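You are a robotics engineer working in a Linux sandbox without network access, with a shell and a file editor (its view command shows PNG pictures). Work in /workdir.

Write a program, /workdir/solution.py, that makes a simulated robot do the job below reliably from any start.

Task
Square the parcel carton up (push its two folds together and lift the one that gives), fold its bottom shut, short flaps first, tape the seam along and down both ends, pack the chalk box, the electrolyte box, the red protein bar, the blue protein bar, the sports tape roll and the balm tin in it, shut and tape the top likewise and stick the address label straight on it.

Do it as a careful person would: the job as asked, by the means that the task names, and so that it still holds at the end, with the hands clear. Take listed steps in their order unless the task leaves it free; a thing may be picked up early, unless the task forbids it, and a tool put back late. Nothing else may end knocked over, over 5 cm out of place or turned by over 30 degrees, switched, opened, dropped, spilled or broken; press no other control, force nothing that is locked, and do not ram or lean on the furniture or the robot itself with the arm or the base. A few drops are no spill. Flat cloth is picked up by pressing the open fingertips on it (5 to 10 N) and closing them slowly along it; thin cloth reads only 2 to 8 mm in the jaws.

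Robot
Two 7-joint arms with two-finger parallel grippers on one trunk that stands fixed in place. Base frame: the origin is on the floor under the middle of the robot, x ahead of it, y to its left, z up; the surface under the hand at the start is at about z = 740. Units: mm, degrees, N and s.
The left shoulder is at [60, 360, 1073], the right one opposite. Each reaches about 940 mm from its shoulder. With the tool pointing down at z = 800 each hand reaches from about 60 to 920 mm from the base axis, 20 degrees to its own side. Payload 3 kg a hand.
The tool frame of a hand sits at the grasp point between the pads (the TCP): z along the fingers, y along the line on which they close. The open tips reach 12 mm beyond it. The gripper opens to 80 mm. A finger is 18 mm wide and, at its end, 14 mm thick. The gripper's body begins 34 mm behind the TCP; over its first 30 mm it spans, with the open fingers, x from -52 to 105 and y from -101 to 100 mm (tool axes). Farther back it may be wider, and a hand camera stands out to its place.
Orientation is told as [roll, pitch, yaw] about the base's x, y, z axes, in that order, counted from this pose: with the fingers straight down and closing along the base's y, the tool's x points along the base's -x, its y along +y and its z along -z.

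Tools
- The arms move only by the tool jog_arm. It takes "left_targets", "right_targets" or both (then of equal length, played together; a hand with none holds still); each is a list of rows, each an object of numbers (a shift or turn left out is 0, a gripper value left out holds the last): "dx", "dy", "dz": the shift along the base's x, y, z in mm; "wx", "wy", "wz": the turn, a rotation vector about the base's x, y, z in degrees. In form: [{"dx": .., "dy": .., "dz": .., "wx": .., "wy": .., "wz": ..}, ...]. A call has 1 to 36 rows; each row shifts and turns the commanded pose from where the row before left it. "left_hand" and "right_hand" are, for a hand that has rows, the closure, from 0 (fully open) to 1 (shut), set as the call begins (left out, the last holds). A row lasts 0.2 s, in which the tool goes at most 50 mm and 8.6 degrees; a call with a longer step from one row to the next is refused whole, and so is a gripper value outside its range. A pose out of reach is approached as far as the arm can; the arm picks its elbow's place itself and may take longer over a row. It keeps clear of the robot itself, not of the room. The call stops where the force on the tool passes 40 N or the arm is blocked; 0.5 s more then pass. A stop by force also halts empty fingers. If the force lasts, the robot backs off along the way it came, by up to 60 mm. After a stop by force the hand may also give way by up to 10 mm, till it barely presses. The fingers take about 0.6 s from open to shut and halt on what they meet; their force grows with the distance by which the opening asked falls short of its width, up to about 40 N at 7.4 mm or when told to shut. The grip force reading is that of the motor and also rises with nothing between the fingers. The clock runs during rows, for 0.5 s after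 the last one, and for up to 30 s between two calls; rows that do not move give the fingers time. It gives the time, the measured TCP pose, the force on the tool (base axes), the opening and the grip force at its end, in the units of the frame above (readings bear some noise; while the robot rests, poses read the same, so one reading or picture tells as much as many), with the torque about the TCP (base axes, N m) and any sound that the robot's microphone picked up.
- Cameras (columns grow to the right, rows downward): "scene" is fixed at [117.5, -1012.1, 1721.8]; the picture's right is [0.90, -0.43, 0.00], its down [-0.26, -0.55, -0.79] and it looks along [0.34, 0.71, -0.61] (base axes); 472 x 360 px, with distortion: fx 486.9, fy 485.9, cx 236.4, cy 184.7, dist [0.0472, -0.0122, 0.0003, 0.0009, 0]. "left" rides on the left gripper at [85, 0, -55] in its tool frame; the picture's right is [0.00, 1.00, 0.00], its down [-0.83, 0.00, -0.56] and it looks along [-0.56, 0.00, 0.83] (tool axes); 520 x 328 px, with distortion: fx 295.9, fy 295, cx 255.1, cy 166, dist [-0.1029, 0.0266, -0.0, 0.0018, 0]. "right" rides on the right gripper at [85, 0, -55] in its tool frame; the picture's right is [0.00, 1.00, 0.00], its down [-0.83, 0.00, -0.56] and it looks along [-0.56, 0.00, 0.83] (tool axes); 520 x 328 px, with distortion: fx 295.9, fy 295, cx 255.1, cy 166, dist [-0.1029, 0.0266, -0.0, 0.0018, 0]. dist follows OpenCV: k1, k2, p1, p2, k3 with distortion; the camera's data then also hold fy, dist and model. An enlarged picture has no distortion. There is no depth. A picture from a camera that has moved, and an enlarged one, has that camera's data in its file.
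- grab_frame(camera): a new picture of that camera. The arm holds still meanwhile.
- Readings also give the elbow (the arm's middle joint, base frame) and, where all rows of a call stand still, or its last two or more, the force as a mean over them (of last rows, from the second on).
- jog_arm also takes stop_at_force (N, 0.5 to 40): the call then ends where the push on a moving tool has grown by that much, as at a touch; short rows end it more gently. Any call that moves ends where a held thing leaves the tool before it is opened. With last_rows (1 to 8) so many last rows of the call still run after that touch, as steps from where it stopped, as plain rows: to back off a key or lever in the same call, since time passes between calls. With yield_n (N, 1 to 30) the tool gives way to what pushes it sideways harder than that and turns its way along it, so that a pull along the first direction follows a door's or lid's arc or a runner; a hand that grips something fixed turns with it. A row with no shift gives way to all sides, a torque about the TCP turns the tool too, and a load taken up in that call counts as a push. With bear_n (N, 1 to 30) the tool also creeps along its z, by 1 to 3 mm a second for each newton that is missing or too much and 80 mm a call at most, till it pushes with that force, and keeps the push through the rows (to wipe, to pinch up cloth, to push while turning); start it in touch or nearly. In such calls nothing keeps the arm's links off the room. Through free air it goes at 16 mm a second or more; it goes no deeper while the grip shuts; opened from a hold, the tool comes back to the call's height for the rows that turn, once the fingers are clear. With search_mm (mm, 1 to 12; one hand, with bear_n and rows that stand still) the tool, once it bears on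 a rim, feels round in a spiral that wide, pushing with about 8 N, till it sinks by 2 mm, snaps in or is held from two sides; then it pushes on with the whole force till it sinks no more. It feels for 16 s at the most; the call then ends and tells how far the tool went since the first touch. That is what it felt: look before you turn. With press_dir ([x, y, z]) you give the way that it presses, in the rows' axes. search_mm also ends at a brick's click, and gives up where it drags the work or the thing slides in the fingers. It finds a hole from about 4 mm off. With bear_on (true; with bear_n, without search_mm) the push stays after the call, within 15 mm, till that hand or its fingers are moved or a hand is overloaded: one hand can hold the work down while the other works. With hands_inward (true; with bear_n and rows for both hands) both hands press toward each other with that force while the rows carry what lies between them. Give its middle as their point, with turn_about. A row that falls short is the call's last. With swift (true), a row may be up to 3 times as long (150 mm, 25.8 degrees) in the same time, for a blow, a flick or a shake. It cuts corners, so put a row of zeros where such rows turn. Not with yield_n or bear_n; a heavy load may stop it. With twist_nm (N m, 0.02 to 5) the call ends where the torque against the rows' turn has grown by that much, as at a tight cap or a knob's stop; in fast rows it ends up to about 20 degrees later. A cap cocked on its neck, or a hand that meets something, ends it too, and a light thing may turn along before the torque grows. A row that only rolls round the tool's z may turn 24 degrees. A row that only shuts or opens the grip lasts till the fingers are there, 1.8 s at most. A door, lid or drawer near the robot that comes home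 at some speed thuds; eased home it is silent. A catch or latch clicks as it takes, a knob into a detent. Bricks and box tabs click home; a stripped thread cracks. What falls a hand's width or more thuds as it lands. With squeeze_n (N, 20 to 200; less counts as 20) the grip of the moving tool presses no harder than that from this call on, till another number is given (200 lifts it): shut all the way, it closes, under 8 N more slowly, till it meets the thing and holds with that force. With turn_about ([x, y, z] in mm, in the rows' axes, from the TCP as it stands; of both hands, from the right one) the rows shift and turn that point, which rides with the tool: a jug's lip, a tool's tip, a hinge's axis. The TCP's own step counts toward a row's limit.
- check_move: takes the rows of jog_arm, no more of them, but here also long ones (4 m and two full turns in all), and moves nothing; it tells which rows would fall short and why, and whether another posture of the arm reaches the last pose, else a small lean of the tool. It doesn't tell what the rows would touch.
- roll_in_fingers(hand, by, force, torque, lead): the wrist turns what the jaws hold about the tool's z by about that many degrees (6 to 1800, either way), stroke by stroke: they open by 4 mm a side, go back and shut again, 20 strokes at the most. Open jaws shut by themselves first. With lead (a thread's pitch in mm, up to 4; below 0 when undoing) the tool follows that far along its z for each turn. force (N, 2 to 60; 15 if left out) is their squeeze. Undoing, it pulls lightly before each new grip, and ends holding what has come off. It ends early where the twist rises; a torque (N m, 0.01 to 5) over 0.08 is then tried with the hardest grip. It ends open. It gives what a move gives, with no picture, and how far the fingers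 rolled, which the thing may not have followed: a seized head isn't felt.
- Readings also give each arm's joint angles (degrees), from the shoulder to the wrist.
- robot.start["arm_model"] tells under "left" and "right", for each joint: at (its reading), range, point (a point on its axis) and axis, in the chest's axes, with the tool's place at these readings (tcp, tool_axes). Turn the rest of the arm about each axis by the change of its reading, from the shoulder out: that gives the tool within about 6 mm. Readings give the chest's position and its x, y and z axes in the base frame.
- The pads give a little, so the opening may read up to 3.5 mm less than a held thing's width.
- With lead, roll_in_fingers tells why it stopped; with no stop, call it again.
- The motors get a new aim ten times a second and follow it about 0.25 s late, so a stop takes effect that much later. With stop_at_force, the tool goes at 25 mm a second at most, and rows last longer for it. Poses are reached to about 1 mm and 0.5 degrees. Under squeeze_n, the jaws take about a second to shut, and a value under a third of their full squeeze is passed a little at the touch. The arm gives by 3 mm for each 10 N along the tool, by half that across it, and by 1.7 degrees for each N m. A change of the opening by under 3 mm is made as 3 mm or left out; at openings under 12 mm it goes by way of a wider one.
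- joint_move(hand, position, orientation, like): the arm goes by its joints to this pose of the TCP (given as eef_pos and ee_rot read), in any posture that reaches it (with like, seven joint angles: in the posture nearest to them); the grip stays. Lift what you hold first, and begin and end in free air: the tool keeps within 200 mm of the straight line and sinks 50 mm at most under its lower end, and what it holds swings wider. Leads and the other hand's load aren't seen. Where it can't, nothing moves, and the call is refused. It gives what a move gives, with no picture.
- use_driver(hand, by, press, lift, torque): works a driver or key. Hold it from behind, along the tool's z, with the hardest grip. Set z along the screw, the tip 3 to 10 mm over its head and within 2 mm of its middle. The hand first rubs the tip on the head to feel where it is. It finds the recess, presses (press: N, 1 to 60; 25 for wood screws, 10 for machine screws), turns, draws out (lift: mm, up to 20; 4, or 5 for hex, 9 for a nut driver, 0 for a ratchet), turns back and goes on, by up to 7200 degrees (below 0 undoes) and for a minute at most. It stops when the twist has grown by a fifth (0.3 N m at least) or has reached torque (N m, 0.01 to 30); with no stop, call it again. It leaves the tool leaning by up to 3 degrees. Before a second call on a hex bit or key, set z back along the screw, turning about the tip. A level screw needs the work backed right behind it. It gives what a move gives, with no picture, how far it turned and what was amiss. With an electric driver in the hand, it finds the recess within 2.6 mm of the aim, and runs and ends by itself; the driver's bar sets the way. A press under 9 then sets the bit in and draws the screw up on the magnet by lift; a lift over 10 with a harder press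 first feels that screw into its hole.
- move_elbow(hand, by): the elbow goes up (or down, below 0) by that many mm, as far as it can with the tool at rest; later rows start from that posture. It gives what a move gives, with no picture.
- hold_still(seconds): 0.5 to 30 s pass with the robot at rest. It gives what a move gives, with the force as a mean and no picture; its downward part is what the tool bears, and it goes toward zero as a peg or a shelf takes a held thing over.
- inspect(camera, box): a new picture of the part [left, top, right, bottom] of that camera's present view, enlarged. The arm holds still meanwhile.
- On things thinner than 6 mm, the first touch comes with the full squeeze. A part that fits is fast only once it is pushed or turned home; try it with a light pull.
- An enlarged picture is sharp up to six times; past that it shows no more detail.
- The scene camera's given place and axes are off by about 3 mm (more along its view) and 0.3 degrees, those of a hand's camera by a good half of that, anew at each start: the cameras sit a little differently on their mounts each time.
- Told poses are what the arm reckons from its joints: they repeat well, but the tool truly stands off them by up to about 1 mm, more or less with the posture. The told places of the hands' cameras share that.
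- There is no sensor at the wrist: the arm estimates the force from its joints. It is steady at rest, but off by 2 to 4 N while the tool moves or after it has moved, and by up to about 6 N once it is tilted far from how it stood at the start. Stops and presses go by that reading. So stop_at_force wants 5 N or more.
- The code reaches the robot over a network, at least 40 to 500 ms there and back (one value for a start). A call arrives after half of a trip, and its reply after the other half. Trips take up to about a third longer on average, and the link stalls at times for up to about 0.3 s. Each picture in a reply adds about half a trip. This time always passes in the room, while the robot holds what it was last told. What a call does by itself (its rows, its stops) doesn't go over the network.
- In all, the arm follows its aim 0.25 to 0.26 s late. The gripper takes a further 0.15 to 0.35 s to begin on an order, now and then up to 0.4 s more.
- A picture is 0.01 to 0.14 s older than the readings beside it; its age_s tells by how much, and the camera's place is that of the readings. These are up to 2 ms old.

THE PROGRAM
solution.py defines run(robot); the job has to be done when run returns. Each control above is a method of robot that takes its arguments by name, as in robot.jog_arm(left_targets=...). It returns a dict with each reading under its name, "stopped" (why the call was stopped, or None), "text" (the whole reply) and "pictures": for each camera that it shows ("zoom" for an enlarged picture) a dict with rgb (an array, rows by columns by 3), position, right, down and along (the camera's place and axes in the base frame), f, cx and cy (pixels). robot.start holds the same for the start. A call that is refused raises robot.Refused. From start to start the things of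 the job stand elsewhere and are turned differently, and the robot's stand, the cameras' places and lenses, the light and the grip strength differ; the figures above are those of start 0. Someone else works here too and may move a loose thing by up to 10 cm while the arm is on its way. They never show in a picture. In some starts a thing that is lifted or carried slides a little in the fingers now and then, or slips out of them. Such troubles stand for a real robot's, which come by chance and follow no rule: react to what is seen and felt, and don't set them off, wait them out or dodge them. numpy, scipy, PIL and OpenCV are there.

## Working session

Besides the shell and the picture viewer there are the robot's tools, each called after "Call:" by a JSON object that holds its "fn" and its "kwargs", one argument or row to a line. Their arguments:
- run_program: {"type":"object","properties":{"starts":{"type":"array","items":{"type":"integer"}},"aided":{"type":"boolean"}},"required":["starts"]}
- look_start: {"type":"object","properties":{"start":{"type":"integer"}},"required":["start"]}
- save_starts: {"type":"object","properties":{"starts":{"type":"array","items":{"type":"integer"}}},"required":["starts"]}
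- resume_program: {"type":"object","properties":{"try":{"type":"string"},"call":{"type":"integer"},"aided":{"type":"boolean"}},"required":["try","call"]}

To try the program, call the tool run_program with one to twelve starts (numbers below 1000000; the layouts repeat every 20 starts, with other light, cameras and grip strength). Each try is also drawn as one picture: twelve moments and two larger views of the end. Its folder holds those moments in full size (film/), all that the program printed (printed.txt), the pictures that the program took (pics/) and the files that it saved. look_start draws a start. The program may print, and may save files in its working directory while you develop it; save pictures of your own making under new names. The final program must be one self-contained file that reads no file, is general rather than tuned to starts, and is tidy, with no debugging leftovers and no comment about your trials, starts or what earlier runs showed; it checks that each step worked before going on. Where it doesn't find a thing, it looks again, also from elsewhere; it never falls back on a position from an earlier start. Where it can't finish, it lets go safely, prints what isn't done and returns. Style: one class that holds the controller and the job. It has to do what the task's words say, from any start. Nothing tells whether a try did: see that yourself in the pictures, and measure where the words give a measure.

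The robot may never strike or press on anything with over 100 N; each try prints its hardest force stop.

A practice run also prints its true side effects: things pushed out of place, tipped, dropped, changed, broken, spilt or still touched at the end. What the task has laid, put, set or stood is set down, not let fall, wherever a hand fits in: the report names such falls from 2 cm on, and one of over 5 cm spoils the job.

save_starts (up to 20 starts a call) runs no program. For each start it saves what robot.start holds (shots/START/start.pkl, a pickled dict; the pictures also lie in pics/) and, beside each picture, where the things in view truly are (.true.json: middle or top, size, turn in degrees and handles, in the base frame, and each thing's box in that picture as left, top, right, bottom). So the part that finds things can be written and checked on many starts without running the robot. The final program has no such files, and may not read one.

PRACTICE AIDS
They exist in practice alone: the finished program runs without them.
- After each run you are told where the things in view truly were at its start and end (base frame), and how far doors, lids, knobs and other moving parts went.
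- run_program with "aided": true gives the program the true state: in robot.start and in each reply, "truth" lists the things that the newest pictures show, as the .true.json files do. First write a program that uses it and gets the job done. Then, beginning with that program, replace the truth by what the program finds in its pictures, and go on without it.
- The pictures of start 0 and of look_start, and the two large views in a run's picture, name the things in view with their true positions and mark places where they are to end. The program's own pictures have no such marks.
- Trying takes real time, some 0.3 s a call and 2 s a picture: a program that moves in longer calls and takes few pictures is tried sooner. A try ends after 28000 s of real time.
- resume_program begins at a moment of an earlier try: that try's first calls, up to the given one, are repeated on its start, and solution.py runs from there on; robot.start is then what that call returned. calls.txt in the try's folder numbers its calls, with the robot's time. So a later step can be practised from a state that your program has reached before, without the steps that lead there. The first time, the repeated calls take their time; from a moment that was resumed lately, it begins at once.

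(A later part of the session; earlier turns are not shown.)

```bash
cd /workdir && cat src/d_job.py
```

```text
class Packer:
    """Drives the robot through the job."""

    def __init__(self, robot):
        self.robot = robot
        self.last = robot.start
        chest = np.array(self.last["chest position"], float)
        self.arms = {h: read_arm(self.last["arm_model"][h], chest) for h in HANDS}
        self.aim = {h: self.pose(h) for h in HANDS}         # where each hand was last told to go
        self.loads = {}                                     # what each hand carries
        self.cameras = {}
        self.things = dict(THINGS)
        self.poses = {}                                     # where each thing on the table was seen last
        self.site = BEST_SITE                               # where the carton is worked on
        self.corners = None                                 # of the table
        self.gun_home = None                                # where the gun belongs, while it is set aside

    def steps(self):
        return [("find the things", self.survey),
                ("make room", self.make_room),
                ("open the carton", self.open_up),
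                ("square it", self.square_up),
                ("fold the bottom shut", partial(self.fold, ON_LEGS)),
                ("tape the bottom", partial(self.seal, ON_LEGS)),
                ("turn the carton over", self.turn_over),
                *[("pack the " + name, partial(self.pack, name)) for name in ITEMS],
                ("fold the top shut", partial(self.fold, UPRIGHT)),
                ("tape the top", partial(self.seal, UPRIGHT)),
                ("stick the label on", self.stick_label)]

    def run(self):
        steps = self.steps()
        for k, (what, step) in enumerate(steps):
            self.trace("== " + what)
            if not any(self.attempt(what, step) for _ in range(4)):
                return print("Not done: " + ", ".join(what for what, _ in steps[k:]) + ".")
        print("The parcel is packed, taped and labelled.")

    def attempt(self, what, step):
        """Tells if a step works; if not, the hands get clear, so that it can begin anew."""
        try:
            step()
            return True
        except (Trouble, self.robot.Refused) as why:
            print(f"Trouble in trying to {what}: {why}")
            self.trouble()
        for clear in (self.back_off, self.put_back, self.park):
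            for hand in reversed(HANDS):
                try:
                    clear(hand)
                except (Trouble, self.robot.Refused) as why:
                    print(f"The {hand} hand does not get clear: {why}")
        return False

    # ---- moving ----

    def pose(self, hand):
        turn = Rotation.from_euler("xyz", self.last[hand + "_ee_rot"], degrees=True)
        return np.array(self.last[hand + "_eef_pos"], float), turn.as_matrix() @ DOWN

    def opening(self, hand):
        return float(self.last[hand + "_opening"])

    def joints(self, hand):
        return np.radians(self.last[hand + "_joint angles"])

    def move(self, step=45, turn=8, jaws=None, may_stop=False, **options):
        """Takes the hands through lists of poses together; jaws gives openings in mm. Tells why it stopped, if so."""
        ways = {h: options.pop(h) for h in HANDS if h in options}
        ways = {h: way if isinstance(way, list) else [way] for h, way in ways.items()}
        paths = {h: [self.aim[h]] for h in ways}
        for k in range(max(map(len, ways.values()))):
            goals = {h: way[min(k, len(way) - 1)] for h, way in ways.items()}
            n = max(between(paths[h][-1], goals[h], step, turn) for h in ways)
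            for h in ways:
                paths[h] += blend(paths[h][-1], goals[h], n)
        for h, opening in (jaws or {}).items():
            options[h + "_hand"] = float(np.clip(1 - opening / 80, 0, 1))
        for k in range(0, len(next(iter(paths.values()))) - 1, 36):
            for h, path in paths.items():
                options[h + "_targets"] = [self.row(a, b) for a, b in zip(path[k:k + 36], path[k + 1:k + 37])]
            self.last = self.robot.jog_arm(**options)
            short = [line for line in self.last["text"].splitlines() if "out of reach" in line or "would meet" in line]
            why = self.last["stopped"] or "".join(short)
            if why:
                self.aim.update({h: self.pose(h) for h in ways})
                if may_stop:
                    return why
                raise Trouble(why)
        self.aim.update({h: path[-1] for h, path in paths.items()})
        return None

    @staticmethod
    def row(a, b):
        turn = Rotation.from_matrix(b[1] @ a[1].T).as_rotvec(degrees=True)
        return dict(zip(("dx", "dy", "dz", "wx", "wy", "wz"), map(float, np.r_[b[0] - a[0], turn])))

    def nudge(self, hand, by, **options):
        return self.move(**{hand: shifted(self.aim[hand], by)}, **options)

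    def set_jaws(self, hand, opening, rows=4, **options):
        """Opens or shuts the jaws, waits for them and gives their opening."""
        self.move(**{hand: [self.aim[hand]] * rows}, jaws={hand: opening}, **options)
        return self.opening(hand)

    def wait(self, seconds):
        self.last = self.robot.hold_still(seconds=float(seconds))

    def room(self, points, *ignored):
        """How far points keep from the things on the table."""
        gaps = [distance(points, self.things[name].bodies, pose)
                for name, pose in self.poses.items() if name not in ignored]
        return np.min([np.full(points.shape[:-1], 1e3), *gaps], axis=0)

    def hand_room(self, pose, opening, *ignored):
        return self.room(pose[0] + hull(opening) @ pose[1].T, *ignored).min()

    def raised(self, hand, pose, height):
        """A pose that much higher and, where the arm would have to fold tightly, farther from the shoulder."""
        wrist = (pose[0] - 210 * pose[1][:, 2] - self.arms[hand].points[0]) * (1, 1, 0)
        outward = max(0, 360 - np.linalg.norm(wrist)) * np.interp(height, [45, 130], [0, 1])
        return shifted(pose, Z * height + unit(wrist) * outward)

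    def other_arm(self, hand):
        other = HANDS[hand == "left"]
        return skeleton(self.arms[other], self.joints(other)[None])[0]

    def plan(self, hand, path, like=None):
        if like is None:
            return best_posture(self.arms[hand], path, self.joints(hand), self.other_arm(hand), False)
        return best_posture(self.arms[hand], path, np.radians(like), self.other_arm(hand)[2:6], True)

    def outline(self, hand):
        """Points on a hand and on its load, in the tool's axes."""
        return np.vstack([hull(self.opening(hand)), *[self.loads[h].points for h in self.loads if h == hand]])

    def clearance(self, hand, q):
        """How far a hand and its load keep, in each posture, from the things on the table and from the arms."""
        tcp, R = forward(self.arms[hand], q)[:2]
        points = tcp[:, None] + self.outline(hand) @ R.transpose(0, 2, 1)
        limbs = np.vstack([self.other_arm(hand), skeleton(self.arms[hand], q[:1])[0, 2:6]])
        arms = cKDTree(limbs).query(points)[0] - 70
        return np.min([points[..., 2] - TABLE - 40, self.room(points), arms], axis=0).min(1)

    def detour(self, hand, start, goal):
        """Postures that lead from start to goal, with a bulge where the even way would graze something."""
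        arm, rng = self.arms[hand], np.random.default_rng(0)
        wanted = min(35, *self.clearance(hand, np.array([start, goal]))) - 5

        def spare(bulges):
            vias = [np.clip(start + (goal - start) * k + bulges, arm.low + 0.1, arm.high - 0.1) for k in (0.2, 0.8)]
            stops = [start + 0 * bulges, *vias, goal + 0 * bulges]
            q = np.concatenate([np.linspace(a, b, n) for a, b, n in zip(stops, stops[1:], (6, 14, 6))])
            return self.clearance(hand, q.reshape(-1, 7)).reshape(len(q), -1).min(0), np.stack(vias, 1)

        best = np.zeros((1, 7))
        if spare(best)[0][0] > wanted:
            return [goal]
        for spread in (0.3, 0.2, 0.1):
            bulges = np.vstack([best, best + rng.normal(0, spread, (60, 7))])
            room, vias = spare(bulges)
            k = np.argmax(np.minimum(room, wanted) - 15 * np.linalg.norm(bulges, axis=1))
            best = bulges[k:k + 1]
        if room[k] < wanted - 10: self.trace("swing%d" % room[k])
        return [*vias[k], goal]

    def swing(self, hand, path, like=None, jog=False):
        """Goes through free air to the first pose of a path, in a posture that suits the whole path."""
        if not jog and between(self.aim[hand], path[0], 15, 8) > 1:
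            room, posture = self.plan(hand, path, like)
            self.planned(hand, room, path)
            for stop in self.detour(hand, self.joints(hand), posture):
                self.turn_joints(hand, stop)
        self.move(**{hand: path[0]})

    def turn_joints(self, hand, goal, halvings=3):
        """Moves the joints evenly to a posture; a way that the robot finds too curved is taken in parts."""
        tcp, R = forward(self.arms[hand], goal[None])[:2]
        try:
            self.last = self.robot.joint_move(
                hand=hand, position=tcp[0].tolist(), like=np.degrees(goal).tolist(),
                orientation=Rotation.from_matrix(R[0] @ DOWN).as_euler("xyz", degrees=True).tolist())
        except self.robot.Refused as why:
            if not halvings:
                raise Trouble(str(why))
            self.turn_joints(hand, (self.joints(hand) + goal) / 2, halvings - 1)
            return self.turn_joints(hand, goal, halvings - 1)
        self.aim[hand] = self.pose(hand)
        if self.last["stopped"]:
            raise Trouble(self.last["stopped"])

    def park(self, *hands):
        """Takes hands aside, to where they watch the carton."""
        for hand in hands:
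            side = 1 if hand == "left" else -1
            self.swing(hand, [viewpoint(self.site + Z * 150, level(-70 * side), 48, 560)], PARK_POSTURE)

    def back_off(self, hand):
        """Draws a hand back and up from where it works; what it does not carry, it lets go."""
        self.aim[hand] = self.pose(hand)
        if hand not in self.loads:
            self.set_jaws(hand, max(24, self.opening(hand)), squeeze_n=200, may_stop=True)
        if self.aim[hand][0][2] < TABLE + 330:
            self.nudge(hand, -50 * self.aim[hand][1][:, 2] + Z * 10, step=10, may_stop=True)
            self.nudge(hand, Z * 90, step=20, may_stop=True)

    # ---- carrying ----

    def lift(self, hand, name, grip, points, width):
        """Lifts the thing of this width that a hand has gripped; the points outline it in its own axes."""
        seat = self.poses[name]
        self.loads[hand] = Load(name, seat, grip, (placed(points, seat) - grip[0]) @ grip[1], width)
        self.check_load(hand)
        del self.poses[name]
        self.move(**{hand: shifted(grip, Z * 30)}, step=6)
        self.move(**{hand: [self.raised(hand, grip, h) for h in (60, 150)]}, step=20)
        self.check_load(hand)

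    def check_load(self, hand):
        if abs(self.opening(hand) - self.loads[hand].width) > 6:
            load = self.loads.pop(hand)
            self.poses[load.name] = load.seat
            raise Trouble(f"the {load.name} is not in the fingers")

    def release(self, hand, opening):
        self.set_jaws(hand, min(80, opening), squeeze_n=200)
        del self.loads[hand]

    def put_back(self, hand, seat=None):
        """Sets what a hand carries down where it was taken, or else at a pose."""
        if hand not in self.loads or self.loads[hand].name == "label":
            return
        self.check_load(hand)
        load = self.loads[hand]
        seat = load.seat if seat is None else seat
        grip = moved(load.grip, load.seat, seat)
        self.swing(hand, [self.raised(hand, grip, h) for h in (140, 45, 0)])
        self.move(**{hand: [shifted(grip, Z * 60), shifted(grip, Z * 25)]}, step=25)
        self.move(**{hand: shifted(grip, -Z * 2)}, step=3, stop_at_force=12, may_stop=True)
        self.release(hand, load.width + 30)
        self.poses[load.name] = seat
        self.move(**{hand: shifted(grip, Z * 45)}, step=12)
        self.move(**{hand: self.raised(hand, grip, 130)})

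    def drag(self, along, height, shift):
        """Presses the left fingertips on the carton, down to a height, and slides it over the table."""
        centre, length, _ = self.place("carton")
        press = centre + length * along + Z * (height + 12), lean(length * np.sign(-length[1]), 0)
        self.set_jaws("left", 66)
        self.swing("left", [shifted(press, Z * 60), press, shifted(press, shift)])
        self.move(left=shifted(press, Z * 20), step=20)
        self.move(left=press, step=3)
        self.trace("pressed")
        self.move(left=shifted(press, shift), step=5)
        self.trace("slid")
        self.nudge("left", Z * 50, step=10)
        self.poses["carton"] = self.poses["carton"] + shift

    # ---- looking ----

    def snap(self, hand):
        return self.robot.grab_frame(camera=hand)["pictures"][hand]

    def look(self, hand):
        return sort_colours(self.snap(hand), self.cameras[hand], self.pose(hand), self.opening(hand))

    def place(self, name):
        """A thing's middle on the table, the direction of its length, and the direction to the right of that."""
        x, y, yaw = self.poses[name][:3]
        return vec(x, y, TABLE), level(yaw), level(yaw - 90)

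    def expect(self, thing, *shape, at=None):
        """Notes the form that the carton should have now and, if it was moved, its middle and yaw."""
        pose = self.poses["carton"][:3] if at is None else (*at[0][:2], at[1])
        self.things["carton"], self.poses["carton"] = thing, vec(*pose, *shape)

    def sight(self, name, views, rigid=True):
        """Looks for a thing in views, first where it was seen last; notes its pose and tells if it was found."""
        thing = self.things[name]
        quality, pose = fit(views, thing, self.poses[name], rigid) if name in self.poses else (0, None)
        if quality < thing.least:
            matches = [(quality, pose) for view in views for quality, pose in search(view, thing)
                       if self.room(vec(*pose[:2], TABLE), name) > 0]
            quality, pose = max(matches, key=lambda match: match[0], default=(0, None))
        self.seen(name, quality, pose, views)
        if quality >= thing.least:
            self.poses[name] = pose
        return quality >= thing.least

    def find(self, name, *hands, rigid=True):
        """Looks for a thing from where these hands are, and if need be with the last of them from elsewhere."""
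        if self.sight(name, [self.look(h) for h in hands], rigid):
            return
        hand = hands[-1]
        side = 1 if hand == "left" else -1
        spots = [self.place(name)[0]] if name in self.poses else []
        for spot in spots + [vec(x, y * side, TABLE) for y in (330, 100, 520, -80) for x in (680, 450, 820)]:
            self.swing(hand, [viewpoint(spot, X, np.interp(spot[0], [450, 900], [5, 30]), 520)])
< truncated lines 300-631 >
...(top, 0)])
            self.move(left=self.astride(top, 60), step=15)
            self.press_shut(top)
        centre, s, far = self.place("carton")
        self.swing("right", [viewpoint(centre + Z * top * 0.7, unit(s + far * 0.6), 35, 380)])
        self.find("carton", "left", "right")
        self.take_gun()
        self.tape(top)
        load = self.loads["right"]
        seat = self.gun_home if top == UPRIGHT and self.gun_home is not None else load.seat
        grip = moved(load.grip, load.seat, seat)
        self.swing("right", [self.raised("right", grip, h) for h in (200, 45, 0)])
        self.nudge("left", Z * 80 + far * 20)
        shifts = np.outer(range(0, 130, 10), Y)
        room = leeway("tape gun", seat, centre + shifts, OUTLINE, SHUT[top])
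        if seat is self.gun_home and room[0] < 5:
            self.drag(85, top - 6, shifts[np.argmax(room.clip(None, 15))])
        self.park("left")
        self.put_back("right", seat)
        self.check_tape(top)

    def check_tape(self, top):
        """Sees that the carton stays shut, with tape along its seam and down both ends."""
        self.park(*HANDS)
        views = {h: self.look(h) for h in HANDS}
        if not self.sight("carton", list(views.values())):
            raise Trouble("the flaps do not stay shut")
        shares = []
        for hand, side in zip(HANDS, (1, -1)):
            for part in block(110, 24, top, top, (60 * side, 0)), block(0, 24, top - 38, top - 8, (123 * side, 0)):
                shares.append(share(views[hand], [part], self.poses["carton"], "orange", "yellow"))
        self.trace("tape " + str(np.round(shares, 2)))

    def take_gun(self):
        """Lifts the tape gun by its handle, which comes to rest against the hand."""
        def grasp(aside):
            return placed(GUN_GRIP + Y * aside, self.poses["tape gun"]), rot(Z, self.poses["tape gun"][2]) @ GUN_TOOL

        aside = max((0, 8, -8, 16, -16, 23), key=lambda a: min(6, self.hand_room(grasp(a), 80, "tape gun")))
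        self.set_jaws("right", min(80, 50 + 2 * abs(aside)))
        for height in (130, 50):
            for _ in self.sightings("tape gun", "right"):
                grip = grasp(aside)
                self.swing("right", [self.raised("right", grip, h) for h in (height, 45, 0)], jog=height < 100)
        self.move(right=grip, step=10)
        self.set_jaws("right", 0, 6)
        self.poses["tape gun"] += level(self.poses["tape gun"][2] + 90) * aside
        self.lift("right", "tape gun", grip, GUN_HULL, 22)
        self.trace("lifted aside %d" % aside, None)

    def in_hand(self, hand):
        """The pose that a hand's load would have, as it now sits in the fingers, with the hand where it took it."""
        load = self.loads[hand]
        self.check_load(hand)
        views = [carried(self.look(hand), self.pose(hand), load.grip)]
        quality, seat = fit(views, THINGS[load.name], load.seat)
        self.trace("inhand %.2f %s" % (quality, (seat - load.seat).round(1)), hand)
        return seat if quality > 0.85 and abs(seat - load.seat).max() > 5 else load.seat

    def tape(self, top):
        """Rolls the gun up the right end, along the seam and down the left end, and cuts the tape there."""
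        centre, s, far = self.place("carton")
        load = self.loads["right"]

        def gun(along, height, slant):
            u, v = s * sin(slant) - Z * cos(slant), -s * cos(slant) - Z * sin(slant)
            tool = np.column_stack([u, v, np.cross(u, v)]) @ GUN_TOOL
            return centre + s * along + Z * (top + height) - tool @ roller, tool

        def brace(height):
            return centre + far * 76 + s * 60 + Z * (top + 15 + height), lean(-far, 36)

        def roll(step, *stations):
            """Moves the roller on straight lines through (along, height, slant) stations."""
            poses = []
            for station in stations:
                n = int(np.ceil(max(abs(vec(*station) - at) / (step, step, 3)))) or 1
                poses += [gun(*p) for p in np.linspace(at, station, n + 1)[1:]]
                at[:] = station
            self.move(right=poses)

        wall = 123.3 + 12
        at = vec(-wall - 40, 60, 12)
        roller = (placed(GUN_ROLLER, load.seat) - load.grip[0]) @ load.grip[1]
        self.swing("right", [gun(*at), gun(-wall, -48, 12), gun(-wall, 12, 12), gun(0, 12, 0), gun(wall, 12, -48),
                             gun(wall, -48, -50), gun(wall + 10, -48, -30)], TAPE_POSTURE)
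        roller = (placed(GUN_ROLLER, self.in_hand("right")) - load.grip[0]) @ load.grip[1]
        roll(30, (-wall - 40, -48, 12), (-wall - 10, -48, 12))
        for depth in (4, 7, 10, 13, 16):
            roll(3, (-wall + depth, -48, 12))
            self.trace("wall %d" % depth, None)
            if " rip" in self.last["text"]:
                break
        else:
            raise Trouble("the tape does not catch on the wall")
        depth += 2
        roll(6, (-wall + depth, -46, 12), (-wall + depth, -12, 12))
        self.trace("up")
        roll(4, (-wall + depth - 2, 0, 12), (-wall + depth, 9, 12), (-wall + depth + 6, 11, 12), (-wall + 26, 10, 12))
        roll(12, (-20, 10, 5))
        self.trace("top")
        self.move(left=shifted(self.astride(top, 70), s * 40))
        self.swing("left", [shifted(brace(70), s * 30), brace(0)], BRACE_POSTURE)
        self.move(left=brace(15))
        self.move(left=brace(-8), step=4)
        self.trace("brace", None)
        roll(10, (wall - 14, 10, -46))
        self.trace("end", None)
        roll(4, (wall - 7, 9, -48), (wall - 3, 4, -50), (wall - 6, -5, -50), (wall - 9, -15, -51))
        self.trace("corner", None)
        roll(6, (wall - 9, -48, -51))
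        self.trace("down", None)
        roll(4, (wall - 7, -48, -40), (wall - 4, -48, -34))
        self.trace("cut", None)
        roll(10, (wall + 12, -48, -36), (wall + 12, 20, -36))
        roll(25, (wall - 10, 70, -36))

    # ---- turning over ----

    def turn_over(self):
        if self.things["carton"] is SHUT[ON_LEGS]:
            self.tip_over()
        if self.things["carton"] is ON_ITS_SIDE:
            self.watch()
            self.stand_up(42, 88.5, 53, OPEN[UPRIGHT], 0, 0, 0, 0)
        self.watch()

    def tip_over(self):
        """Clamps the carton by its end walls and lays it on its side, with the open end toward the robot."""
        def clamp(hand, share, gap, lift=0):
            """The right hand's open fingers turn the carton; a corner of the left hand's shut ones is the pivot."""
            swivel = rot(Z, wrap(SEAM - 5 - heading(s)) * share)
            along, turn = swivel @ s, swivel @ rot(s, 90 * share)
            middle = centre + (goal - centre) * share + Z * (136.5 * cos(90 * share) + 88.5 * sin(90 * share) + lift)
            axle = middle + turn @ (Z * 5 - far * 42)
            if hand == "left":
                return touching(axle + along * (123.3 + gap), along, rot(s, 42) @ lean(rot(Z, -7) @ -s, 48, False))
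            return axle - along * (123.3 + 13.3 + gap), turn @ rot(s, -42) @ lean(s, 81, False)

        goal = self.site + level(SEAM - 95) * 42
        self.move(**{h: [self.aim[h]] * 3 for h in HANDS}, jaws=dict(left=0, right=50))
        for centre, s, far in self.sightings("carton", *HANDS):
            ways = {h: [clamp(h, k, -6, 12) for k in np.linspace(0, 1, 16)] for h in HANDS}
            for h in HANDS:
                self.swing(h, [clamp(h, 0, 50, 90)] + ways[h][::5])
        self.move(**{h: [clamp(h, 0, 50), clamp(h, 0, 15)] for h in HANDS}, step=25)
        self.move(**{h: clamp(h, 0, -6) for h in HANDS}, step=3)
        self.trace("clamped")
        self.move(**{h: ways[h][:8] for h in HANDS}, step=15, turn=5)
        self.expect(ON_ITS_SIDE, at=(self.site, SEAM - 185))
        self.move(**{h: ways[h][8:] for h in HANDS}, step=15, turn=5)
        self.trace("tipped")
        self.move(**{h: clamp(h, 1, -6) for h in HANDS}, step=3)
        self.move(**{h: clamp(h, 1, 15) for h in HANDS}, step=4)
        self.move(**{h: clamp(h, 1, 60, 120) for h in HANDS}, step=25)
        self.trace("lies")

    # ---- packing ----

    def pack(self, name):
        if name not in self.poses or not self.sight(name, [self.look("left")]):
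            if self.lies_inside(name):
                return self.poses.pop(name, None)
        self.pick(name)
        self.put_in(name)
        if not self.lies_inside(name):
            raise Trouble("it is not to be seen in the carton")

    def lies_inside(self, name):
        """Looks into the carton from above and tells if an item shows there."""
        centre, s, far = self.place("carton")
        self.swing("left", [viewpoint(centre + Z * 50, far, 3, 400)])
        view = self.look("left")
        spots = patches(view, THINGS[name].patch[0], ITEMS[name].floor + ITEMS[name].height, 350, 12000)
        self.inside(name, view, spots)
        return any(abs((spot - centre) @ s) < 115 and abs((spot - centre) @ far) < 80 for spot in spots)

    def pick(self, name):
        """Lifts an item by its narrow sides."""
        it = ITEMS[name]
        opening = min(80, it.width + 26)

        def grasp(turn):
            centre, length, _ = self.place(name)
            toward = rot(Z, turn) @ length
            return centre - toward * (it.middle - it.reach) + Z * max(it.height - 4, 17), lean(toward, it.tilt)

        def merit(turn):
            grip = grasp(turn)
            return (3 * min(10, self.hand_room(grip, opening, name))
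                    + min(20, self.plan("left", [shifted(grip, Z * 40), grip])[0]))

        if name not in self.poses:
            self.find(name, "left")
        self.rake(name)
        self.set_jaws("left", opening)
        for height in (130, 40):
            for _ in self.sightings(name, "left"):
                if height > 100:
                    turn = max(range(0, 360, 180 if it.length > it.width else 30), key=merit)
                self.swing("left", [self.raised("left", grasp(turn), h) for h in (height, 40, 0)], jog=height < 100)
        grip = grasp(turn)
        self.trace("room %d" % self.hand_room(grip, opening, name), None)
        self.move(left=grip, step=10, stop_at_force=14)
        self.set_jaws("left", 0, 7, squeeze_n=20)
        self.lift("left", name, grip, THINGS[name].shape()[0], it.width - 1)

    def rake(self, name):
        """Draws an item farther out if it lies so near the left arm's base that the arm would have to fold up."""
        base = self.arms["left"].points[0] * (1, 1, 0) + Z * TABLE
        if np.linalg.norm(self.place(name)[0] - base) > 330:
            return
        self.set_jaws("left", 14)
        for centre, _, _ in self.sightings(name, "left"):
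            out = unit(centre - base)
            behind = ((placed(THINGS[name].shape()[0], self.poses[name]) - centre) @ out).min() - 14
            start = centre + out * behind + Z * 26, lean(-out, 30, False)
            shift = base + out * 375 - centre
            self.swing("left", [shifted(start, Z * 50), start, shifted(start, shift)])
        self.move(left=start, step=8, stop_at_force=12)
        self.move(left=shifted(start, shift), step=8, stop_at_force=12, may_stop=True)
        self.nudge("left", Z * 70 - out * 8, step=20)
        self.poses[name] = self.poses[name] + shift
        self.trace("raked", "left")

    def put_in(self, name):
        """Sets the item in the left hand down on its pile."""
        it = ITEMS[name]

        def at(height, inward=0):
            return centre + far * it.side * (it.reach - inward) + Z * height, lean(far * it.side, it.tilt)

        low = it.floor + max(it.height - 4, 17) + 1.5
        for centre, s, far in self.sightings("carton", "right"):
            self.swing("left", [at(330), at(low)])
        self.in_hand("left")
        self.move(left=at(225, 14))
        why = self.move(left=[at(168, 14), at(166), at(low)], step=8, stop_at_force=10, may_stop=True)
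        self.trace("in %s %.1f" % (bool(why), self.pose("left")[0][2] - TABLE - low), "left")
        if self.pose("left")[0][2] > TABLE + low + 15:
            raise Trouble("it does not go down")
        self.release("left", it.width + 16)
        self.move(left=[at(168), at(230)], step=15)
        self.move(left=at(330))

    # ---- the label ----

    def stick_label(self):
        """Lays the label on the near flap, along the seam, and presses it down all over."""
        def hold(height):
            back = np.interp(height, [34, 50, 70, 85], [103, 98, 86, 73.5])
            return middle + s * (52 - back) + Z * height, frame(s * cos(40) - Z * sin(40), Z * side)

        def dab(along, height):
            return middle + s * along + Z * (14.9 + height), lean(-s, 30)

        if "right" not in self.loads:
            self.take_label()
        side = np.sign(self.loads["right"].grip[1][2, 1])
        self.set_jaws("left", 30)
        for centre, s, far in self.sightings("carton", "left"):
            middle = centre - far * 45 + Z * UPRIGHT
            self.swing("right", [hold(130), hold(34)])
            self.swing("left", [dab(130, 90), dab(45, 0), dab(-50, 0)])
        self.trace("over", "left")
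        self.move(right=[hold(h) for h in (85, 70, 50, 34)], step=6)
        self.move(left=dab(42, 15))
        self.move(left=dab(42, -3), step=3)
        self.trace("press", "left")
        self.release("right", 16)
        self.nudge("right", -s * 32 + Z * 8, step=3)
        self.nudge("right", -s * 60 + Z * 80)
        for opening in (4, 30, 50):
            self.move(left=[dab(45, 8)] * 3, jaws=dict(left=opening), step=20)
            self.move(left=[dab(along, h) for along in np.linspace(45, -50, 7) for h in (5, 1, -3, -3, 5)], step=20)
        self.nudge("left", Z * 100 + s * 40)
        self.park(*HANDS)
        self.trace("end", "left")

    def take_label(self):
        """Pinches the label's free end and lifts it off the feeder."""
        def grasp(side):
            tool = frame(d * cos(54) - Z * sin(54), Z * side)
            return centre - d * 44 + Z * 81 - tool[:, 2] * 12, tool

        def way(side):
            return [shifted(grasp(side), by) for by in (Z * 60 - d * 15, -d * 24, 0, Z * 105)]

        self.set_jaws("right", 36)
        centre, d, _ = self.place("label")
        side = max((1, -1), key=lambda k: min(15, self.plan("right", way(k))[0])
                   + min(10, self.hand_room(shifted(grasp(k), -d * 24), 36, "label")))
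        for centre, d, _ in self.sightings("label", "right"):
            self.swing("right", way(side))
        self.move(right=way(side)[1], step=20)
        self.move(right=grasp(side), step=8)
        self.set_jaws("right", 0)
        self.trace("label %d" % side, "right")
        self.move(right=way(side)[3], step=5)
        self.trace("peeled", "right")
        self.loads["right"] = Load("label", self.poses["label"], grasp(side), block(50, 50, 20, 110), 0)


def run(robot):
    Packer(robot).run()
```

```bash
cd /workdir && sed -n 298,470p src/d_job.py
```

```text
        for spot in spots + [vec(x, y * side, TABLE) for y in (330, 100, 520, -80) for x in (680, 450, 820)]:
            self.swing(hand, [viewpoint(spot, X, np.interp(spot[0], [450, 900], [5, 30]), 520)])
            if self.sight(name, [self.look(hand)], rigid):
                return
        raise Trouble(f"the {name} is not to be found")

    def sightings(self, name, *hands):
        """Gives a thing's place, to go toward, again and again till a look from there shows that it has stayed."""
        for _ in range(5):
            before = self.poses[name]
            yield self.place(name)
            self.find(name, *hands)
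            if abs(self.poses[name] - before)[:3].max() < 8:
                yield self.place(name)
                return
        raise Trouble(f"the {name} does not stay in one place")

    def watch(self):
        """Has both hands stand back and look at the carton; gives the numbers of its shape."""
        self.park(*HANDS)
        self.find("carton", *HANDS, rigid=False)
        return self.poses["carton"][3:]

    def survey(self):
        """Looks the table over, calibrates the hands' cameras, finds all things and chooses where to work."""
        shots = {h: [] for h in HANDS}
        for spots in SURVEY:
            self.move(**{h: viewpoint(vec(*spot, TABLE), X, np.interp(spot[0], [450, 900], [5, 25]), 560)
                         for h, spot in zip(HANDS, spots)}, jaws=dict(left=80, right=80))
            for h in HANDS:
                shots[h].append((self.snap(h), self.pose(h)))
        self.cameras = {h: calibrate([picture for picture, _ in shots[h]]) for h in HANDS}
        views = [sort_colours(picture, self.cameras[h], pose, 80) for h in HANDS for picture, pose in shots[h]]
        for name in ("carton", "tape gun", "leaflet", "label", *reversed(ITEMS)):
            if not self.sight(name, views) and name != "leaflet":
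                self.find(name, "left" if name in ITEMS else "right")
        self.corners = table_corners(views)
        self.choose_site()

    # ---- making room ----

    def choose_site(self):
        """Picks the place for the carton that suits the arms best and has the least in its way."""
        sites = np.array([(x, y, TABLE) for x in range(440, 620, 5) for y in range(-130, 100, 5)])
        room = self.room(sites[:, None] + WORK_ROOM @ rot(Z, SEAM).T, "carton", "tape gun", *ITEMS).min(1)
        loose = sum(np.interp(leeway(name, self.poses[name], sites), [-1, 0, 12], [-weight, -3, 0])
                    for name, weight in {"tape gun": 16, **dict.fromkeys(ITEMS, 8)}.items())
        x, y = sites.T[:2]
        reach = np.min([x - 475, 0.8 * (x - 520) - y, 600 - x - 0.5 * y, x - self.corners[0, 0] - 140], axis=0)
        score = (4 * room.clip(None, 4) + room.clip(None, 15) + loose + 4 * reach.clip(None, 0)
                 - 0.002 * ((sites - BEST_SITE) ** 2).sum(1))
        self.site = sites[np.argmax(score)]
        self.trace("site %s room %d reach %d" % (self.site[:2], room[np.argmax(score)], reach[np.argmax(score)]))

    def make_room(self):
        """Sets aside what lies in the way of the work."""
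        for name in ("tape gun", *ITEMS):
            if leeway(name, self.poses[name], self.site[None])[0] < 0:
                if name in ITEMS:
                    self.pick(name)
                    self.put_back("left", self.free_spot("left"))
                else:
                    self.take_gun()
                    self.gun_home = self.loads["right"].seat if self.gun_home is None else self.gun_home
                    self.put_back("right", self.free_spot("right"))
                self.trace("aside %s %s" % (name, self.poses[name].round()))

    def free_spot(self, hand):
        """The best pose for the thing that a hand carries: on the table, out of the way and within easy reach."""
        load, base = self.loads[hand], self.arms[hand].points[0]
        outline = (self.outline(hand) @ load.grip[1].T + load.grip[0] - (*load.seat[:2], TABLE)) @ rot(Z, load.seat[2])

        def merit(spot):
            points = placed(outline, spot)
            own = points[-len(load.points):, :2]
            room = min(self.room(points).min(), leeway(load.name, spot, self.site[None])[0],
                       (own - self.corners[0]).min() + 15, (self.corners[1] - own).min(), 35)
            return room - 0.001 * (np.linalg.norm((points[0] - base)[:2]) - 500) ** 2 - 0.05 * abs(spot[2] - load.seat[2])

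        def ease(spot):
            grip = moved(load.grip, load.seat, spot)
            return merit(spot) + 2 * min(15, self.plan(hand, [self.raised(hand, grip, 140), grip])[0])

        spots = [vec(x, base[1] + y, load.seat[2] + turn) for x in range(340, 860, 20) for y in range(-240, 241, 20)
                 for turn in ((0,) if load.name in ITEMS else (-60, -30, 0, 30))]
        best = max(sorted(spots, key=merit)[-12:], key=ease)
        self.trace("spot %.0f %.0f" % (merit(best), ease(best) - merit(best)), None)
        return best

    # ---- erecting the carton ----

    def open_up(self):
        if self.things["carton"] is LYING_TUBE and self.watch()[0] < 10:
            self.expect(FLAT)
        if self.things["carton"] is FLAT or self.poses["carton"][3] < 28:
            self.open_tube()
            if self.watch()[0] < 28:
                raise Trouble("it does not stay open")

    def square_up(self):
        if self.things["carton"] is LYING_TUBE:
            slant = self.poses["carton"][3]
            self.stand_up(0, 1.5 + 87 * sin(slant), 136, STANDING_TUBE, slant + 4)
        for _ in range(3):
            slant, = self.watch()
            if abs(slant - 89) < 6:
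                return
            self.true_up(133 if slant < 90 else 60)
        raise Trouble("it does not stay square")

    def open_tube(self):
        """Pushes the folds together, lifts the right one and holds the tube open till the creases keep some set."""
        first, = self.poses["carton"][3:] if len(self.poses["carton"]) > 3 else [2]

        def slide(angle):
            return 168 * (cos(first) - cos(min(angle, 75)))

        def left(angle, press):
            tilt = np.interp(angle, [42, 60, 75, 88], [0, 12, 29, 39])
            clear = np.interp(angle, [12, 30, 75, 88], [2.2, 4, 4, 14])
            under = max(0, clear + 18 * sin(tilt) - 5) * cos(angle) / sin(angle)
            along = slide(angle) + under - 12 * sin(tilt) - 9 * cos(tilt) + press
            return fold + e * along + Z * (clear + 12 * cos(tilt) + 9 * sin(tilt)), lean(e, tilt)

        def right(angle, press):
            edge = fold + e * (slide(angle) + 240 + 170 * cos(angle)) + Z * (170 * sin(angle) + 1.5)
            return edge + e * (9 - press) + Z * 9, lean(-e, 0)

        def over(height):
            """Both hands above the carton, a little inside its folds."""
            return dict(left=shifted(left(first, 20), Z * (8 + height + 30 * sin(first))),
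                        right=shifted(right(first, 20), Z * (8 + height)))

        def squeeze(angles, presses):
            self.move(left=list(map(left, angles, presses)), right=list(map(right, angles, presses)))

        if first < 10:
            centre, e, across = self.place("carton")
            along_fold = centre + e * 205 + np.outer(np.linspace(-135, 135, 19), across)
            gap = distance(along_fold, THINGS["tape gun"].bodies, self.poses["tape gun"]).min()
            if gap < 30:
                self.drag(0, 5.5, e * (gap - 34))
        self.move(**{h: [self.aim[h]] * 3 for h in HANDS}, jaws=dict(left=64, right=6))
        for height in (170, 35):
            for centre, e, _ in self.sightings("carton", *HANDS):
                fold = centre - e * (120 + 85 * cos(first))
                for hand, pose in over(height).items():
                    self.swing(hand, [pose, over(0)[hand]], jog=height < 100)
        self.move(left=[over(5)["left"], shifted(over(5)["left"], -e * 27), left(first, -7)],
                  right=[over(5)["right"], shifted(over(5)["right"], e * 27), right(first, -7)], step=4)
        self.expect(LYING_TUBE, 36, at=(fold + e * (slide(36) + 120 + 85 * cos(36)), heading(e)))
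        angles = np.r_[2, 3, 4, 5, 6, 8, 10, 12, np.linspace(15, 75, 20), 78, 81].clip(first)
        presses = np.interp(angles, [6, 12, 25, 45], [13, 6, 3, 1.5])
        self.move(left=left(first, presses[0]), right=right(first, presses[0]), step=3)
        self.trace("squeezed")
        squeeze(angles[1:], presses[1:])
        self.trace("open")
        self.wait(24)
        squeeze(np.linspace(78, 45, 12), [-2] * 12)
        self.trace("back")
        self.nudge("left", -e * 45, step=4)
        self.move(left=shifted(self.aim["left"], Z * 200), right=shifted(self.aim["right"], Z * 130 + e * 15))

    def stand_up(self, ahead, rise, half, *form):
        """Pinches the upper long flap of the lying carton and turns it up, so that the carton stands at the site.

        The middle of its walls lies ahead of its outline's middle and rises above the table by these lengths,
        and half is how far it reaches beyond them, away from the robot. It ends in the given form.
        """
        def path(skew, side):
            tool = frame(rot(Z, skew) @ -near, Z * side)
            middle = centre - near * ahead + Z * rise
            grip = middle + e * 35 + near * 112 + Z * (rise - 1.75)
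```

```bash
cd /workdir && sed -n 470,635p src/d_job.py
```

```text
            grip = middle + e * 35 + near * 112 + Z * (rise - 1.75)
            pinch = grip + Z * max(0, TABLE + 114 - grip[2]), tool
            poses = [shifted(pinch, Z * 150 - tool[:, 2] * 65), shifted(pinch, -tool[:, 2] * 65), pinch]
            for k in np.linspace(0, 1, 13):
                turn = rot(Z, wrap(SEAM - heading(-e)) * k * k) @ rot(-e, 90 * k)
                height = 70 + half * sin(90 * k) + rise * cos(90 * k)
                at = (middle + (self.site - middle) * k) * vec(1, 1, 0) + Z * (TABLE + height)
                poses.append((at + turn @ (grip - middle), turn @ tool))
            return poses + [shifted(poses[-1], -Z * 62)]

        centre, e, near = self.place("carton")
        hand, *how = max((("left", 0, 1), ("left", -15, 1), ("left", 0, -1), ("right", 15, 1), ("right", 0, -1)),
                         key=lambda c: self.plan(c[0], path(*c[1:]))[0])
        self.set_jaws(hand, 80)
        for centre, e, near in self.sightings("carton", hand, HANDS[hand == "left"]):
            way = path(*how)
            self.swing(hand, way)
        self.move(**{hand: way[1]})
        self.move(**{hand: way[2]}, step=20)
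        if not 1 < self.set_jaws(hand, 0) < 8:
            raise Trouble("the flap is not in the fingers")
        self.trace(hand + " pinched")
        self.move(**{hand: way[3:10]}, step=20, turn=5)
        self.expect(*form, at=(self.site, SEAM))
        self.move(**{hand: way[10:]}, step=20, turn=5)
        self.trace("turned")
        self.nudge(hand, -Z * 8, step=3)
        self.set_jaws(hand, 40)
        self.nudge(hand, Z * 50, step=25)
        self.nudge(hand, Z * 50, may_stop=True)
        self.trace("stands")

    def true_up(self, past):
        """Pinches both short flaps of the standing tube and shears it past square, so that it ends square."""
        def pinch(hand, angle, share):
            side = 1 if hand == "left" else -1
            along = rot(Z, wrap(SEAM - heading(s)) * share) @ s
            outward = side * rot(Z, angle - 90) @ along
            middle = centre + (self.site - centre) * share
            return middle + side * 120 * along + 1.5 * outward + Z * 252, frame(-Z, side * outward)

        self.move(**{h: [self.aim[h]] * 3 for h in HANDS}, jaws=dict(left=70, right=70))
        for centre, s, _ in self.sightings("carton", *HANDS):
            slant = self.poses["carton"][3]
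            for h in HANDS:
                self.swing(h, [shifted(pinch(h, slant, 0), Z * 90), pinch(h, slant, 0), pinch(h, past, 1)])
        self.move(**{h: pinch(h, slant, 0) for h in HANDS}, step=15)
        self.move(**{h: [self.aim[h]] * 4 for h in HANDS}, jaws=dict(left=0, right=0))
        self.trace("pinched")
        if all(1 < self.opening(h) < 8 for h in HANDS):
            self.move(**{h: [pinch(h, *at) for at in np.linspace((slant, 0), (past, 1), 24)] for h in HANDS}, step=10)
            self.wait(27 if past > 90 else 3)
            self.move(**{h: [pinch(h, a, 1) for a in np.linspace(past, 87, 12)] for h in HANDS}, step=10)
            self.expect(STANDING_TUBE, 87, at=(self.site, SEAM))
        self.move(**{h: [self.aim[h]] * 4 for h in HANDS}, jaws=dict(left=40, right=40))
        self.move(**{h: shifted(self.aim[h], Z * 80) for h in HANDS})
        self.trace("square")

    # ---- folding ----

    def fold(self, top):
        """Folds the upper end shut, short flaps first; the left hand stays on the long flaps."""
        if self.things["carton"] is not HALF_OPEN[top]:
            self.expect(OPEN[top], 0, 0, 0, 0)
            self.watch()
            self.fold_short(top)
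            self.expect(HALF_OPEN[top], 0, 0)
        self.fold_long(top, *self.watch())

    def fold_short(self, top):
        """Bends both short flaps in at once, well past level, and holds them there till they keep their set."""
        def pose(hand, angle, gap=0):
            inward = -s if hand == "left" else s
            z, outer = inward * sin(42) - Z * cos(42), Z * sin(angle) - inward * cos(angle)
            hinge = centre - inward * 121.5 + far * 22 + Z * (top - 6)
            spot = hinge + np.interp(angle, [0, 70, 135], [70, 58, 42]) * (Z * cos(angle) + inward * sin(angle))
            return touching(spot + (2 + gap) * outer, outer, frame(z, np.cross(z, -far)))

        angles = np.linspace(0, 125, 22)
        self.move(**{h: [self.aim[h]] * 3 for h in HANDS}, jaws=dict(left=0, right=0))
        for centre, s, far in self.sightings("carton", *HANDS):
            for h in HANDS:
                self.swing(h, [shifted(pose(h, 0, 70), Z * 100)] + [pose(h, a) for a in angles[::7]])
        self.move(**{h: [pose(h, 0, 70), pose(h, 0, 20)] for h in HANDS})
        self.move(**{h: [pose(h, a) for a in angles] for h in HANDS}, step=15)
        self.trace("short")
        self.wait(20)
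        self.move(left=shifted(self.aim["left"], Z * 170 + s * 80), right=shifted(self.aim["right"], Z * 170 - s * 80),
                  step=25)
        self.trace("shortoff")

    def astride(self, top, height):
        """The left hand's pose over both long flaps, near the left end of the seam."""
        centre, s, _ = self.place("carton")
        return centre + s * 85 + Z * (top + 14.7 + height), lean(-s, 25)

    def fold_long(self, top, near_angle, far_angle):
        """Holds the short flaps down, creases each long flap by its end and leaves the left hand holding all shut."""
        def hold(height):
            return centre + Z * (top + 7.5 + height), lean(-far, 24, False)

        def pinch(side, angle, out=0):
            turn = rot(s, -angle * side)
            return centre + far * 87 * side + Z * (top - 2) - s * (98 + out) + turn @ Z * 68, turn @ lean(s, 70, False)

        def crease(side, start, end):
            self.move(right=[pinch(side, angle) for angle in np.linspace(start, end, 8)[1:]], step=15)

        def grasp(side, angle):
            self.move(right=pinch(side, angle, 50), jaws=dict(right=44))
            self.move(right=pinch(side, angle), step=20)
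            if not 1 < self.set_jaws("right", 0) < 8:
                raise Trouble("the long flap is not in the fingers")

        def let_go(side, angle):
            self.set_jaws("right", 30)
            self.move(right=pinch(side, angle, 55), step=15)

        self.move(**{h: [self.aim[h]] * 3 for h in HANDS}, jaws=dict(left=80, right=44))
        for centre, s, far in self.sightings("carton", *HANDS):
            self.swing("left", [hold(130), hold(0), self.astride(top, 130), self.astride(top, 0)])
            self.swing("right", [shifted(pinch(-1, 0, 90), Z * 40), *[pinch(k, a) for k in (-1, 1) for a in (0, 68)]])
        grasp(-1, near_angle)
        if near_angle < 20:
            self.move(left=hold(45))
            self.move(left=hold(0), step=8)
            self.trace("hold")
            crease(-1, near_angle, 40)
            self.move(left=shifted(hold(60), s * 10 + far * 15))
        self.move(left=[shifted(hold(130), s * 60 + far * 20), self.astride(top, 130)])
        crease(-1, 40, 68)
        self.wait(15)
        crease(-1, 68, 40)
        let_go(-1, 40)
        self.poses["carton"][3] = 38
        self.trace("f1")
        grasp(1, far_angle)
        crease(1, far_angle, 68)
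        self.wait(5)
        crease(1, 68, 45)
        self.move(left=self.astride(top, 75))
        self.move(left=self.astride(top, 44), step=8)
        self.trace("f2")
        let_go(1, 45)
        self.press_shut(top)
        self.nudge("right", Z * 100 - s * 60)
        self.trace("shut")

    def press_shut(self, top):
        self.move(left=self.astride(top, 0), step=6, jaws=dict(left=66))
        self.move(left=self.astride(top, -7), step=3)
        self.expect(SHUT[top])

    # ---- taping ----

    def seal(self, top):
        """Tapes the seam, which the left hand holds shut, puts the gun down and checks the strip."""
        if self.pose("left")[0][2] > TABLE + top + 30:
            self.expect(HALF_OPEN[top], 60, 60)
            self.watch()
            self.set_jaws("left", 80)
            self.swing("left", [self.astride(top, 130), self.astride(top, 0)])
            self.move(left=self.astride(top, 60), step=15)
            self.press_shut(top)
        centre, s, far = self.place("carton")
        self.swing("right", [viewpoint(centre + Z * top * 0.7, unit(s + far * 0.6), 35, 380)])
```

```bash
cd /workdir && cat src/a_head.py src/b_arm.py
```

```text
"""Erects, packs, tapes and labels a parcel carton with two arms.

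Lengths are in mm, angles in degrees. A hand's pose is (place of the TCP, tool axes); a thing's pose is (x, y, yaw).
At the carton, s runs along its seam to the robot's left, and far runs across the seam, away from the robot.
"""
from collections import namedtuple
from functools import partial

import cv2
import numpy as np
from scipy.optimize import minimize
from scipy.spatial import cKDTree
from scipy.spatial.transform import Rotation

HANDS = ("left", "right")
X, Y, Z = np.eye(3)
DOWN = np.diag([-1.0, 1.0, -1.0])   # the tool's axes at roll = pitch = yaw = 0
CAMERA = np.array([85.0, 0, -55])   # in the tool's axes
TABLE = 740.0

Arm = namedtuple("Arm", "at low high points axes tcp tool")
View = namedtuple("View", "colour eye lens")
Thing = namedtuple("Thing", "shape weights patch starts bodies ground least")
Load = namedtuple("Load", "name seat grip points width")    # the last two: its outline and its width in the jaws
Item = namedtuple("Item", "length width height colour side floor middle reach tilt")


class Trouble(Exception):
    """A step did not work."""


# ---- geometry ----

def vec(*a):
    return np.array(a, float)


def unit(v):
    return np.asarray(v, float) / np.linalg.norm(v)


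def sin(deg):
    return np.sin(np.radians(deg))


def cos(deg):
    return np.cos(np.radians(deg))


def level(deg):
    """The horizontal direction with this heading."""
    return vec(cos(deg), sin(deg), 0)


def heading(v):
    return float(np.degrees(np.arctan2(v[1], v[0])))


def wrap(deg, period=360):
    return (deg + period / 2) % period - period / 2


def rot(axis, deg):
    return Rotation.from_rotvec(unit(axis) * deg, degrees=True).as_matrix()


def frame(z, y):
    """Axes with this z, and y as near to the given one as may be."""
    z = unit(z)
    y = unit(y - z * (y @ z))
    return np.column_stack([np.cross(y, z), y, z])


def lean(toward, deg, camera_behind=True):
    """Fingers down, tips leaning toward a direction, jaws closing level; the camera ahead or behind."""
    y = np.cross(Z, toward)
    return frame(toward * sin(deg) - Z * cos(deg), y if camera_behind else -y)


def viewpoint(target, toward, slant, distance):
    """The hand's pose in which its camera looks at a target, slanting so many degrees from plumb toward a direction."""
    tool = lean(toward, slant - 34)
    return target - (toward * sin(slant) - Z * cos(slant)) * distance - tool @ CAMERA, tool


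def touching(spot, outward, tool):
    """The pose in which the foremost corner of the shut fingers lies on a spot of a face."""
    corner = vec(9, 14, 12) * np.clip(-tool.T @ outward / 0.15, -1, 1)
    return spot - tool @ vec(corner[0], corner[1], 12), tool


def between(a, b, step, turn):
    """How many steps lead from pose a to pose b."""
    angle = np.degrees(Rotation.from_matrix(b[1] @ a[1].T).magnitude())
    return max(1, int(np.ceil(np.linalg.norm(b[0] - a[0]) / step)), int(np.ceil(angle / turn)))


def blend(a, b, n):
    """n poses that lead evenly from a to b."""
    turn = Rotation.from_matrix(b[1] @ a[1].T).as_rotvec()
    return [(a[0] + (b[0] - a[0]) * k, Rotation.from_rotvec(turn * k).as_matrix() @ a[1])
            for k in np.arange(1, n + 1) / n]


def shifted(pose, by):
    return pose[0] + by, pose[1]


def placed(points, pose):
    """Points given in a thing's own axes, when it stands on the table at a pose."""
    c, s = cos(pose[2]), sin(pose[2])
    return np.asarray(points) @ [[c, s, 0], [-s, c, 0], [0, 0, 1]] + (*pose[:2], TABLE)


def moved(grip, seat, goal):
    """Where a hand's grip on a thing comes to be, when that goes from one pose to another."""
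    turn = rot(Z, goal[2] - seat[2])
    return vec(*goal[:2], 0) + turn @ (grip[0] - (*seat[:2], 0)), turn @ grip[1]


def block(length, width, low, high, at=(0, 0)):
    return np.array([[at[0] + i * length / 2, at[1] + j * width / 2, z]
                     for z in (low, high) for i in (-1, 1) for j in (-1, 1)], float)


def disc(diameter, low, high, at=(0, 0)):
    return np.array([level(a) * diameter / 2 + (*at, z) for z in (low, high) for a in range(0, 360, 20)])


def distance(points, bodies, pose):
    """How far points keep from a thing, whose bodies are (x, y, half length, half width, rounding, height, taper)."""
    x, y, z = np.moveaxis((points - (*pose[:2], TABLE)) @ rot(Z, pose[2]), -1, 0)
    gaps = []
    for u, v, length, width, rounding, height, taper in bodies:
        a, b = abs(x - u) - length + taper * z, abs(y - v) - width
        beside = np.hypot(a.clip(0), b.clip(0)) + np.maximum(a, b).clip(None, 0) - rounding
        gaps.append(np.maximum(beside, z - height))
    return np.min(gaps, axis=0)


# ---- the arms: each function works on many postures at once ----

def hull(opening):
    """Points on the outside of a hand, in the tool's axes."""
    return np.vstack([block(18, opening + 28, 12, 12), block(20, opening + 50, -20, -20),
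                      *[block(50, width, -100, -37) for width in (204, 140, 70)], block(26, 36, -80, -44, (-39, 0)),
                      block(25, 25, -77, -53, (92, 0)), disc(100, -150, -150)[:18:2], disc(140, -230, -230)[:18:2]])


def read_arm(model, chest):
    return Arm(np.radians(model["at"]), *np.radians(model["range"]).T, np.array(model["point"]) + chest,
               np.array([unit(a) for a in model["axis"]]), np.array(model["tcp"]) + chest,
               Rotation.from_matrix(np.array(model["tool_axes"]).T).as_matrix())


def forward(arm, q):
    """The TCP, the tool's axes, and a point on and the direction of each joint's axis."""
    R, shift = np.tile(np.eye(3), (len(q), 1, 1)), np.zeros((len(q), 3))
    points, axes = [], []
    for k in range(7):
        points.append(R @ arm.points[k] + shift)
        axes.append(R @ arm.axes[k])
        turn = Rotation.from_rotvec(np.outer(q[:, k] - arm.at[k], arm.axes[k])).as_matrix()
        shift = shift + np.einsum("nij,nj->ni", R, arm.points[k] - turn @ arm.points[k])
        R = R @ turn
    return R @ arm.tcp + shift, R @ arm.tool, np.stack(points, 1), np.stack(axes, 1)


def skeleton(arm, q):
    """Points about 55 mm under the arm's skin, from the base to the hand; the first six stay by the base."""
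    tcp, R, points, axes = forward(arm, q)
    back, across = R[:, :, 2], R[:, :, 1]
    knots = [points[:, 0] - 300 * Z, points[:, 0], points[:, 3], points[:, 4] + 40 * axes[:, 5], tcp - 240 * back,
             tcp - 70 * back, tcp - 70 * back + 55 * across, tcp - 70 * back - 55 * across]
    shoulder = [points[:, 0] + k * axes[:, 1] for k in (-88, 88)]
    return np.stack(shoulder + [a + (b - a) * k for a, b in zip(knots, knots[1:]) for k in (0.25, 0.5, 0.75, 1)], 1)


def solve(arm, pose, q, rounds, other):
    """Postures near q for the pose, and the room they leave to the joint limits and to both arms."""
    for k in range(rounds + 1):
        tcp, R, points, axes = forward(arm, q)
        miss = np.hstack([(pose[0] - tcp) / 300, Rotation.from_matrix(pose[1] @ R.transpose(0, 2, 1)).as_rotvec()])
        if k == rounds:
            break
        J = np.concatenate([np.cross(axes, tcp[:, None] - points) / 300, axes], 2).transpose(0, 2, 1)
        inverse = J.transpose(0, 2, 1) @ np.linalg.inv(J @ J.transpose(0, 2, 1) + 1e-3 * np.eye(6))
        dq = (inverse @ miss[..., None])[..., 0]
        if k < rounds - 3:
            away = np.exp((arm.low - q) / 0.3) - np.exp((q - arm.high) / 0.3)
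            dq += 0.1 * ((np.eye(7) - inverse @ J) @ away[..., None])[..., 0]
        dq *= np.minimum(1, 0.4 / np.maximum(1e-9, abs(dq).max(1)))[:, None]
        q = np.clip(q + dq, arm.low, arm.high)
    room = np.degrees(np.minimum(q - arm.low, arm.high - q)).min(1)
    room -= np.maximum(0, 300 * np.linalg.norm(miss, axis=1) - 2)
    own = skeleton(arm, q)
    apart = np.linalg.norm(own[:, 10:, None] - other, axis=3).min((1, 2))
    folded = np.linalg.norm(own[:, 13:, None] - own[:, None, 2:6], axis=3).min((1, 2))
    elbow_up = points[:, 3, 2] - points[:, 0, 2]
    return q, np.min([room, (apart - 120) / 2, (folded - 120) / 2, elbow_up / 2], axis=0)


def best_posture(arm, path, near, other, keep):
    """The room that the best posture leaves along a path, and that posture at its first pose.

    With keep, only postures of the same kind as near are tried.
    """
    seeds = np.random.default_rng(0).uniform(0.6 * arm.low, 0.6 * arm.high, (24, 7))
    seeds[:, :3] = seeds[:, :3] * 0.6 + vec(0, 0.5, 0)
    if keep:
        seeds = near + 0.2 * seeds[:8]
    first, room = solve(arm, path[0], np.vstack([near, seeds]), 30, other)
    if not keep:    # a wrist that is stuck at one end of its range may do better from the other
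        first[:, 6] = np.where(first[:, 6] > arm.high[6] - 0.05, arm.low[6] + 0.3, first[:, 6])
        first, room = solve(arm, path[0], first, 15, other)
    q = first
    for a, b in zip(path, path[1:]):
        for pose in blend(a, b, between(a, b, 80, 20)):
            q, now = solve(arm, pose, q, 6, other)
            room = np.minimum(room, now)
    best = np.argmax(np.minimum(room, 35) - 2 * abs(first - near)[:, :5].sum(1) - 20 * (first[:, 1] < -0.8))
    return room[best], first[best]
```

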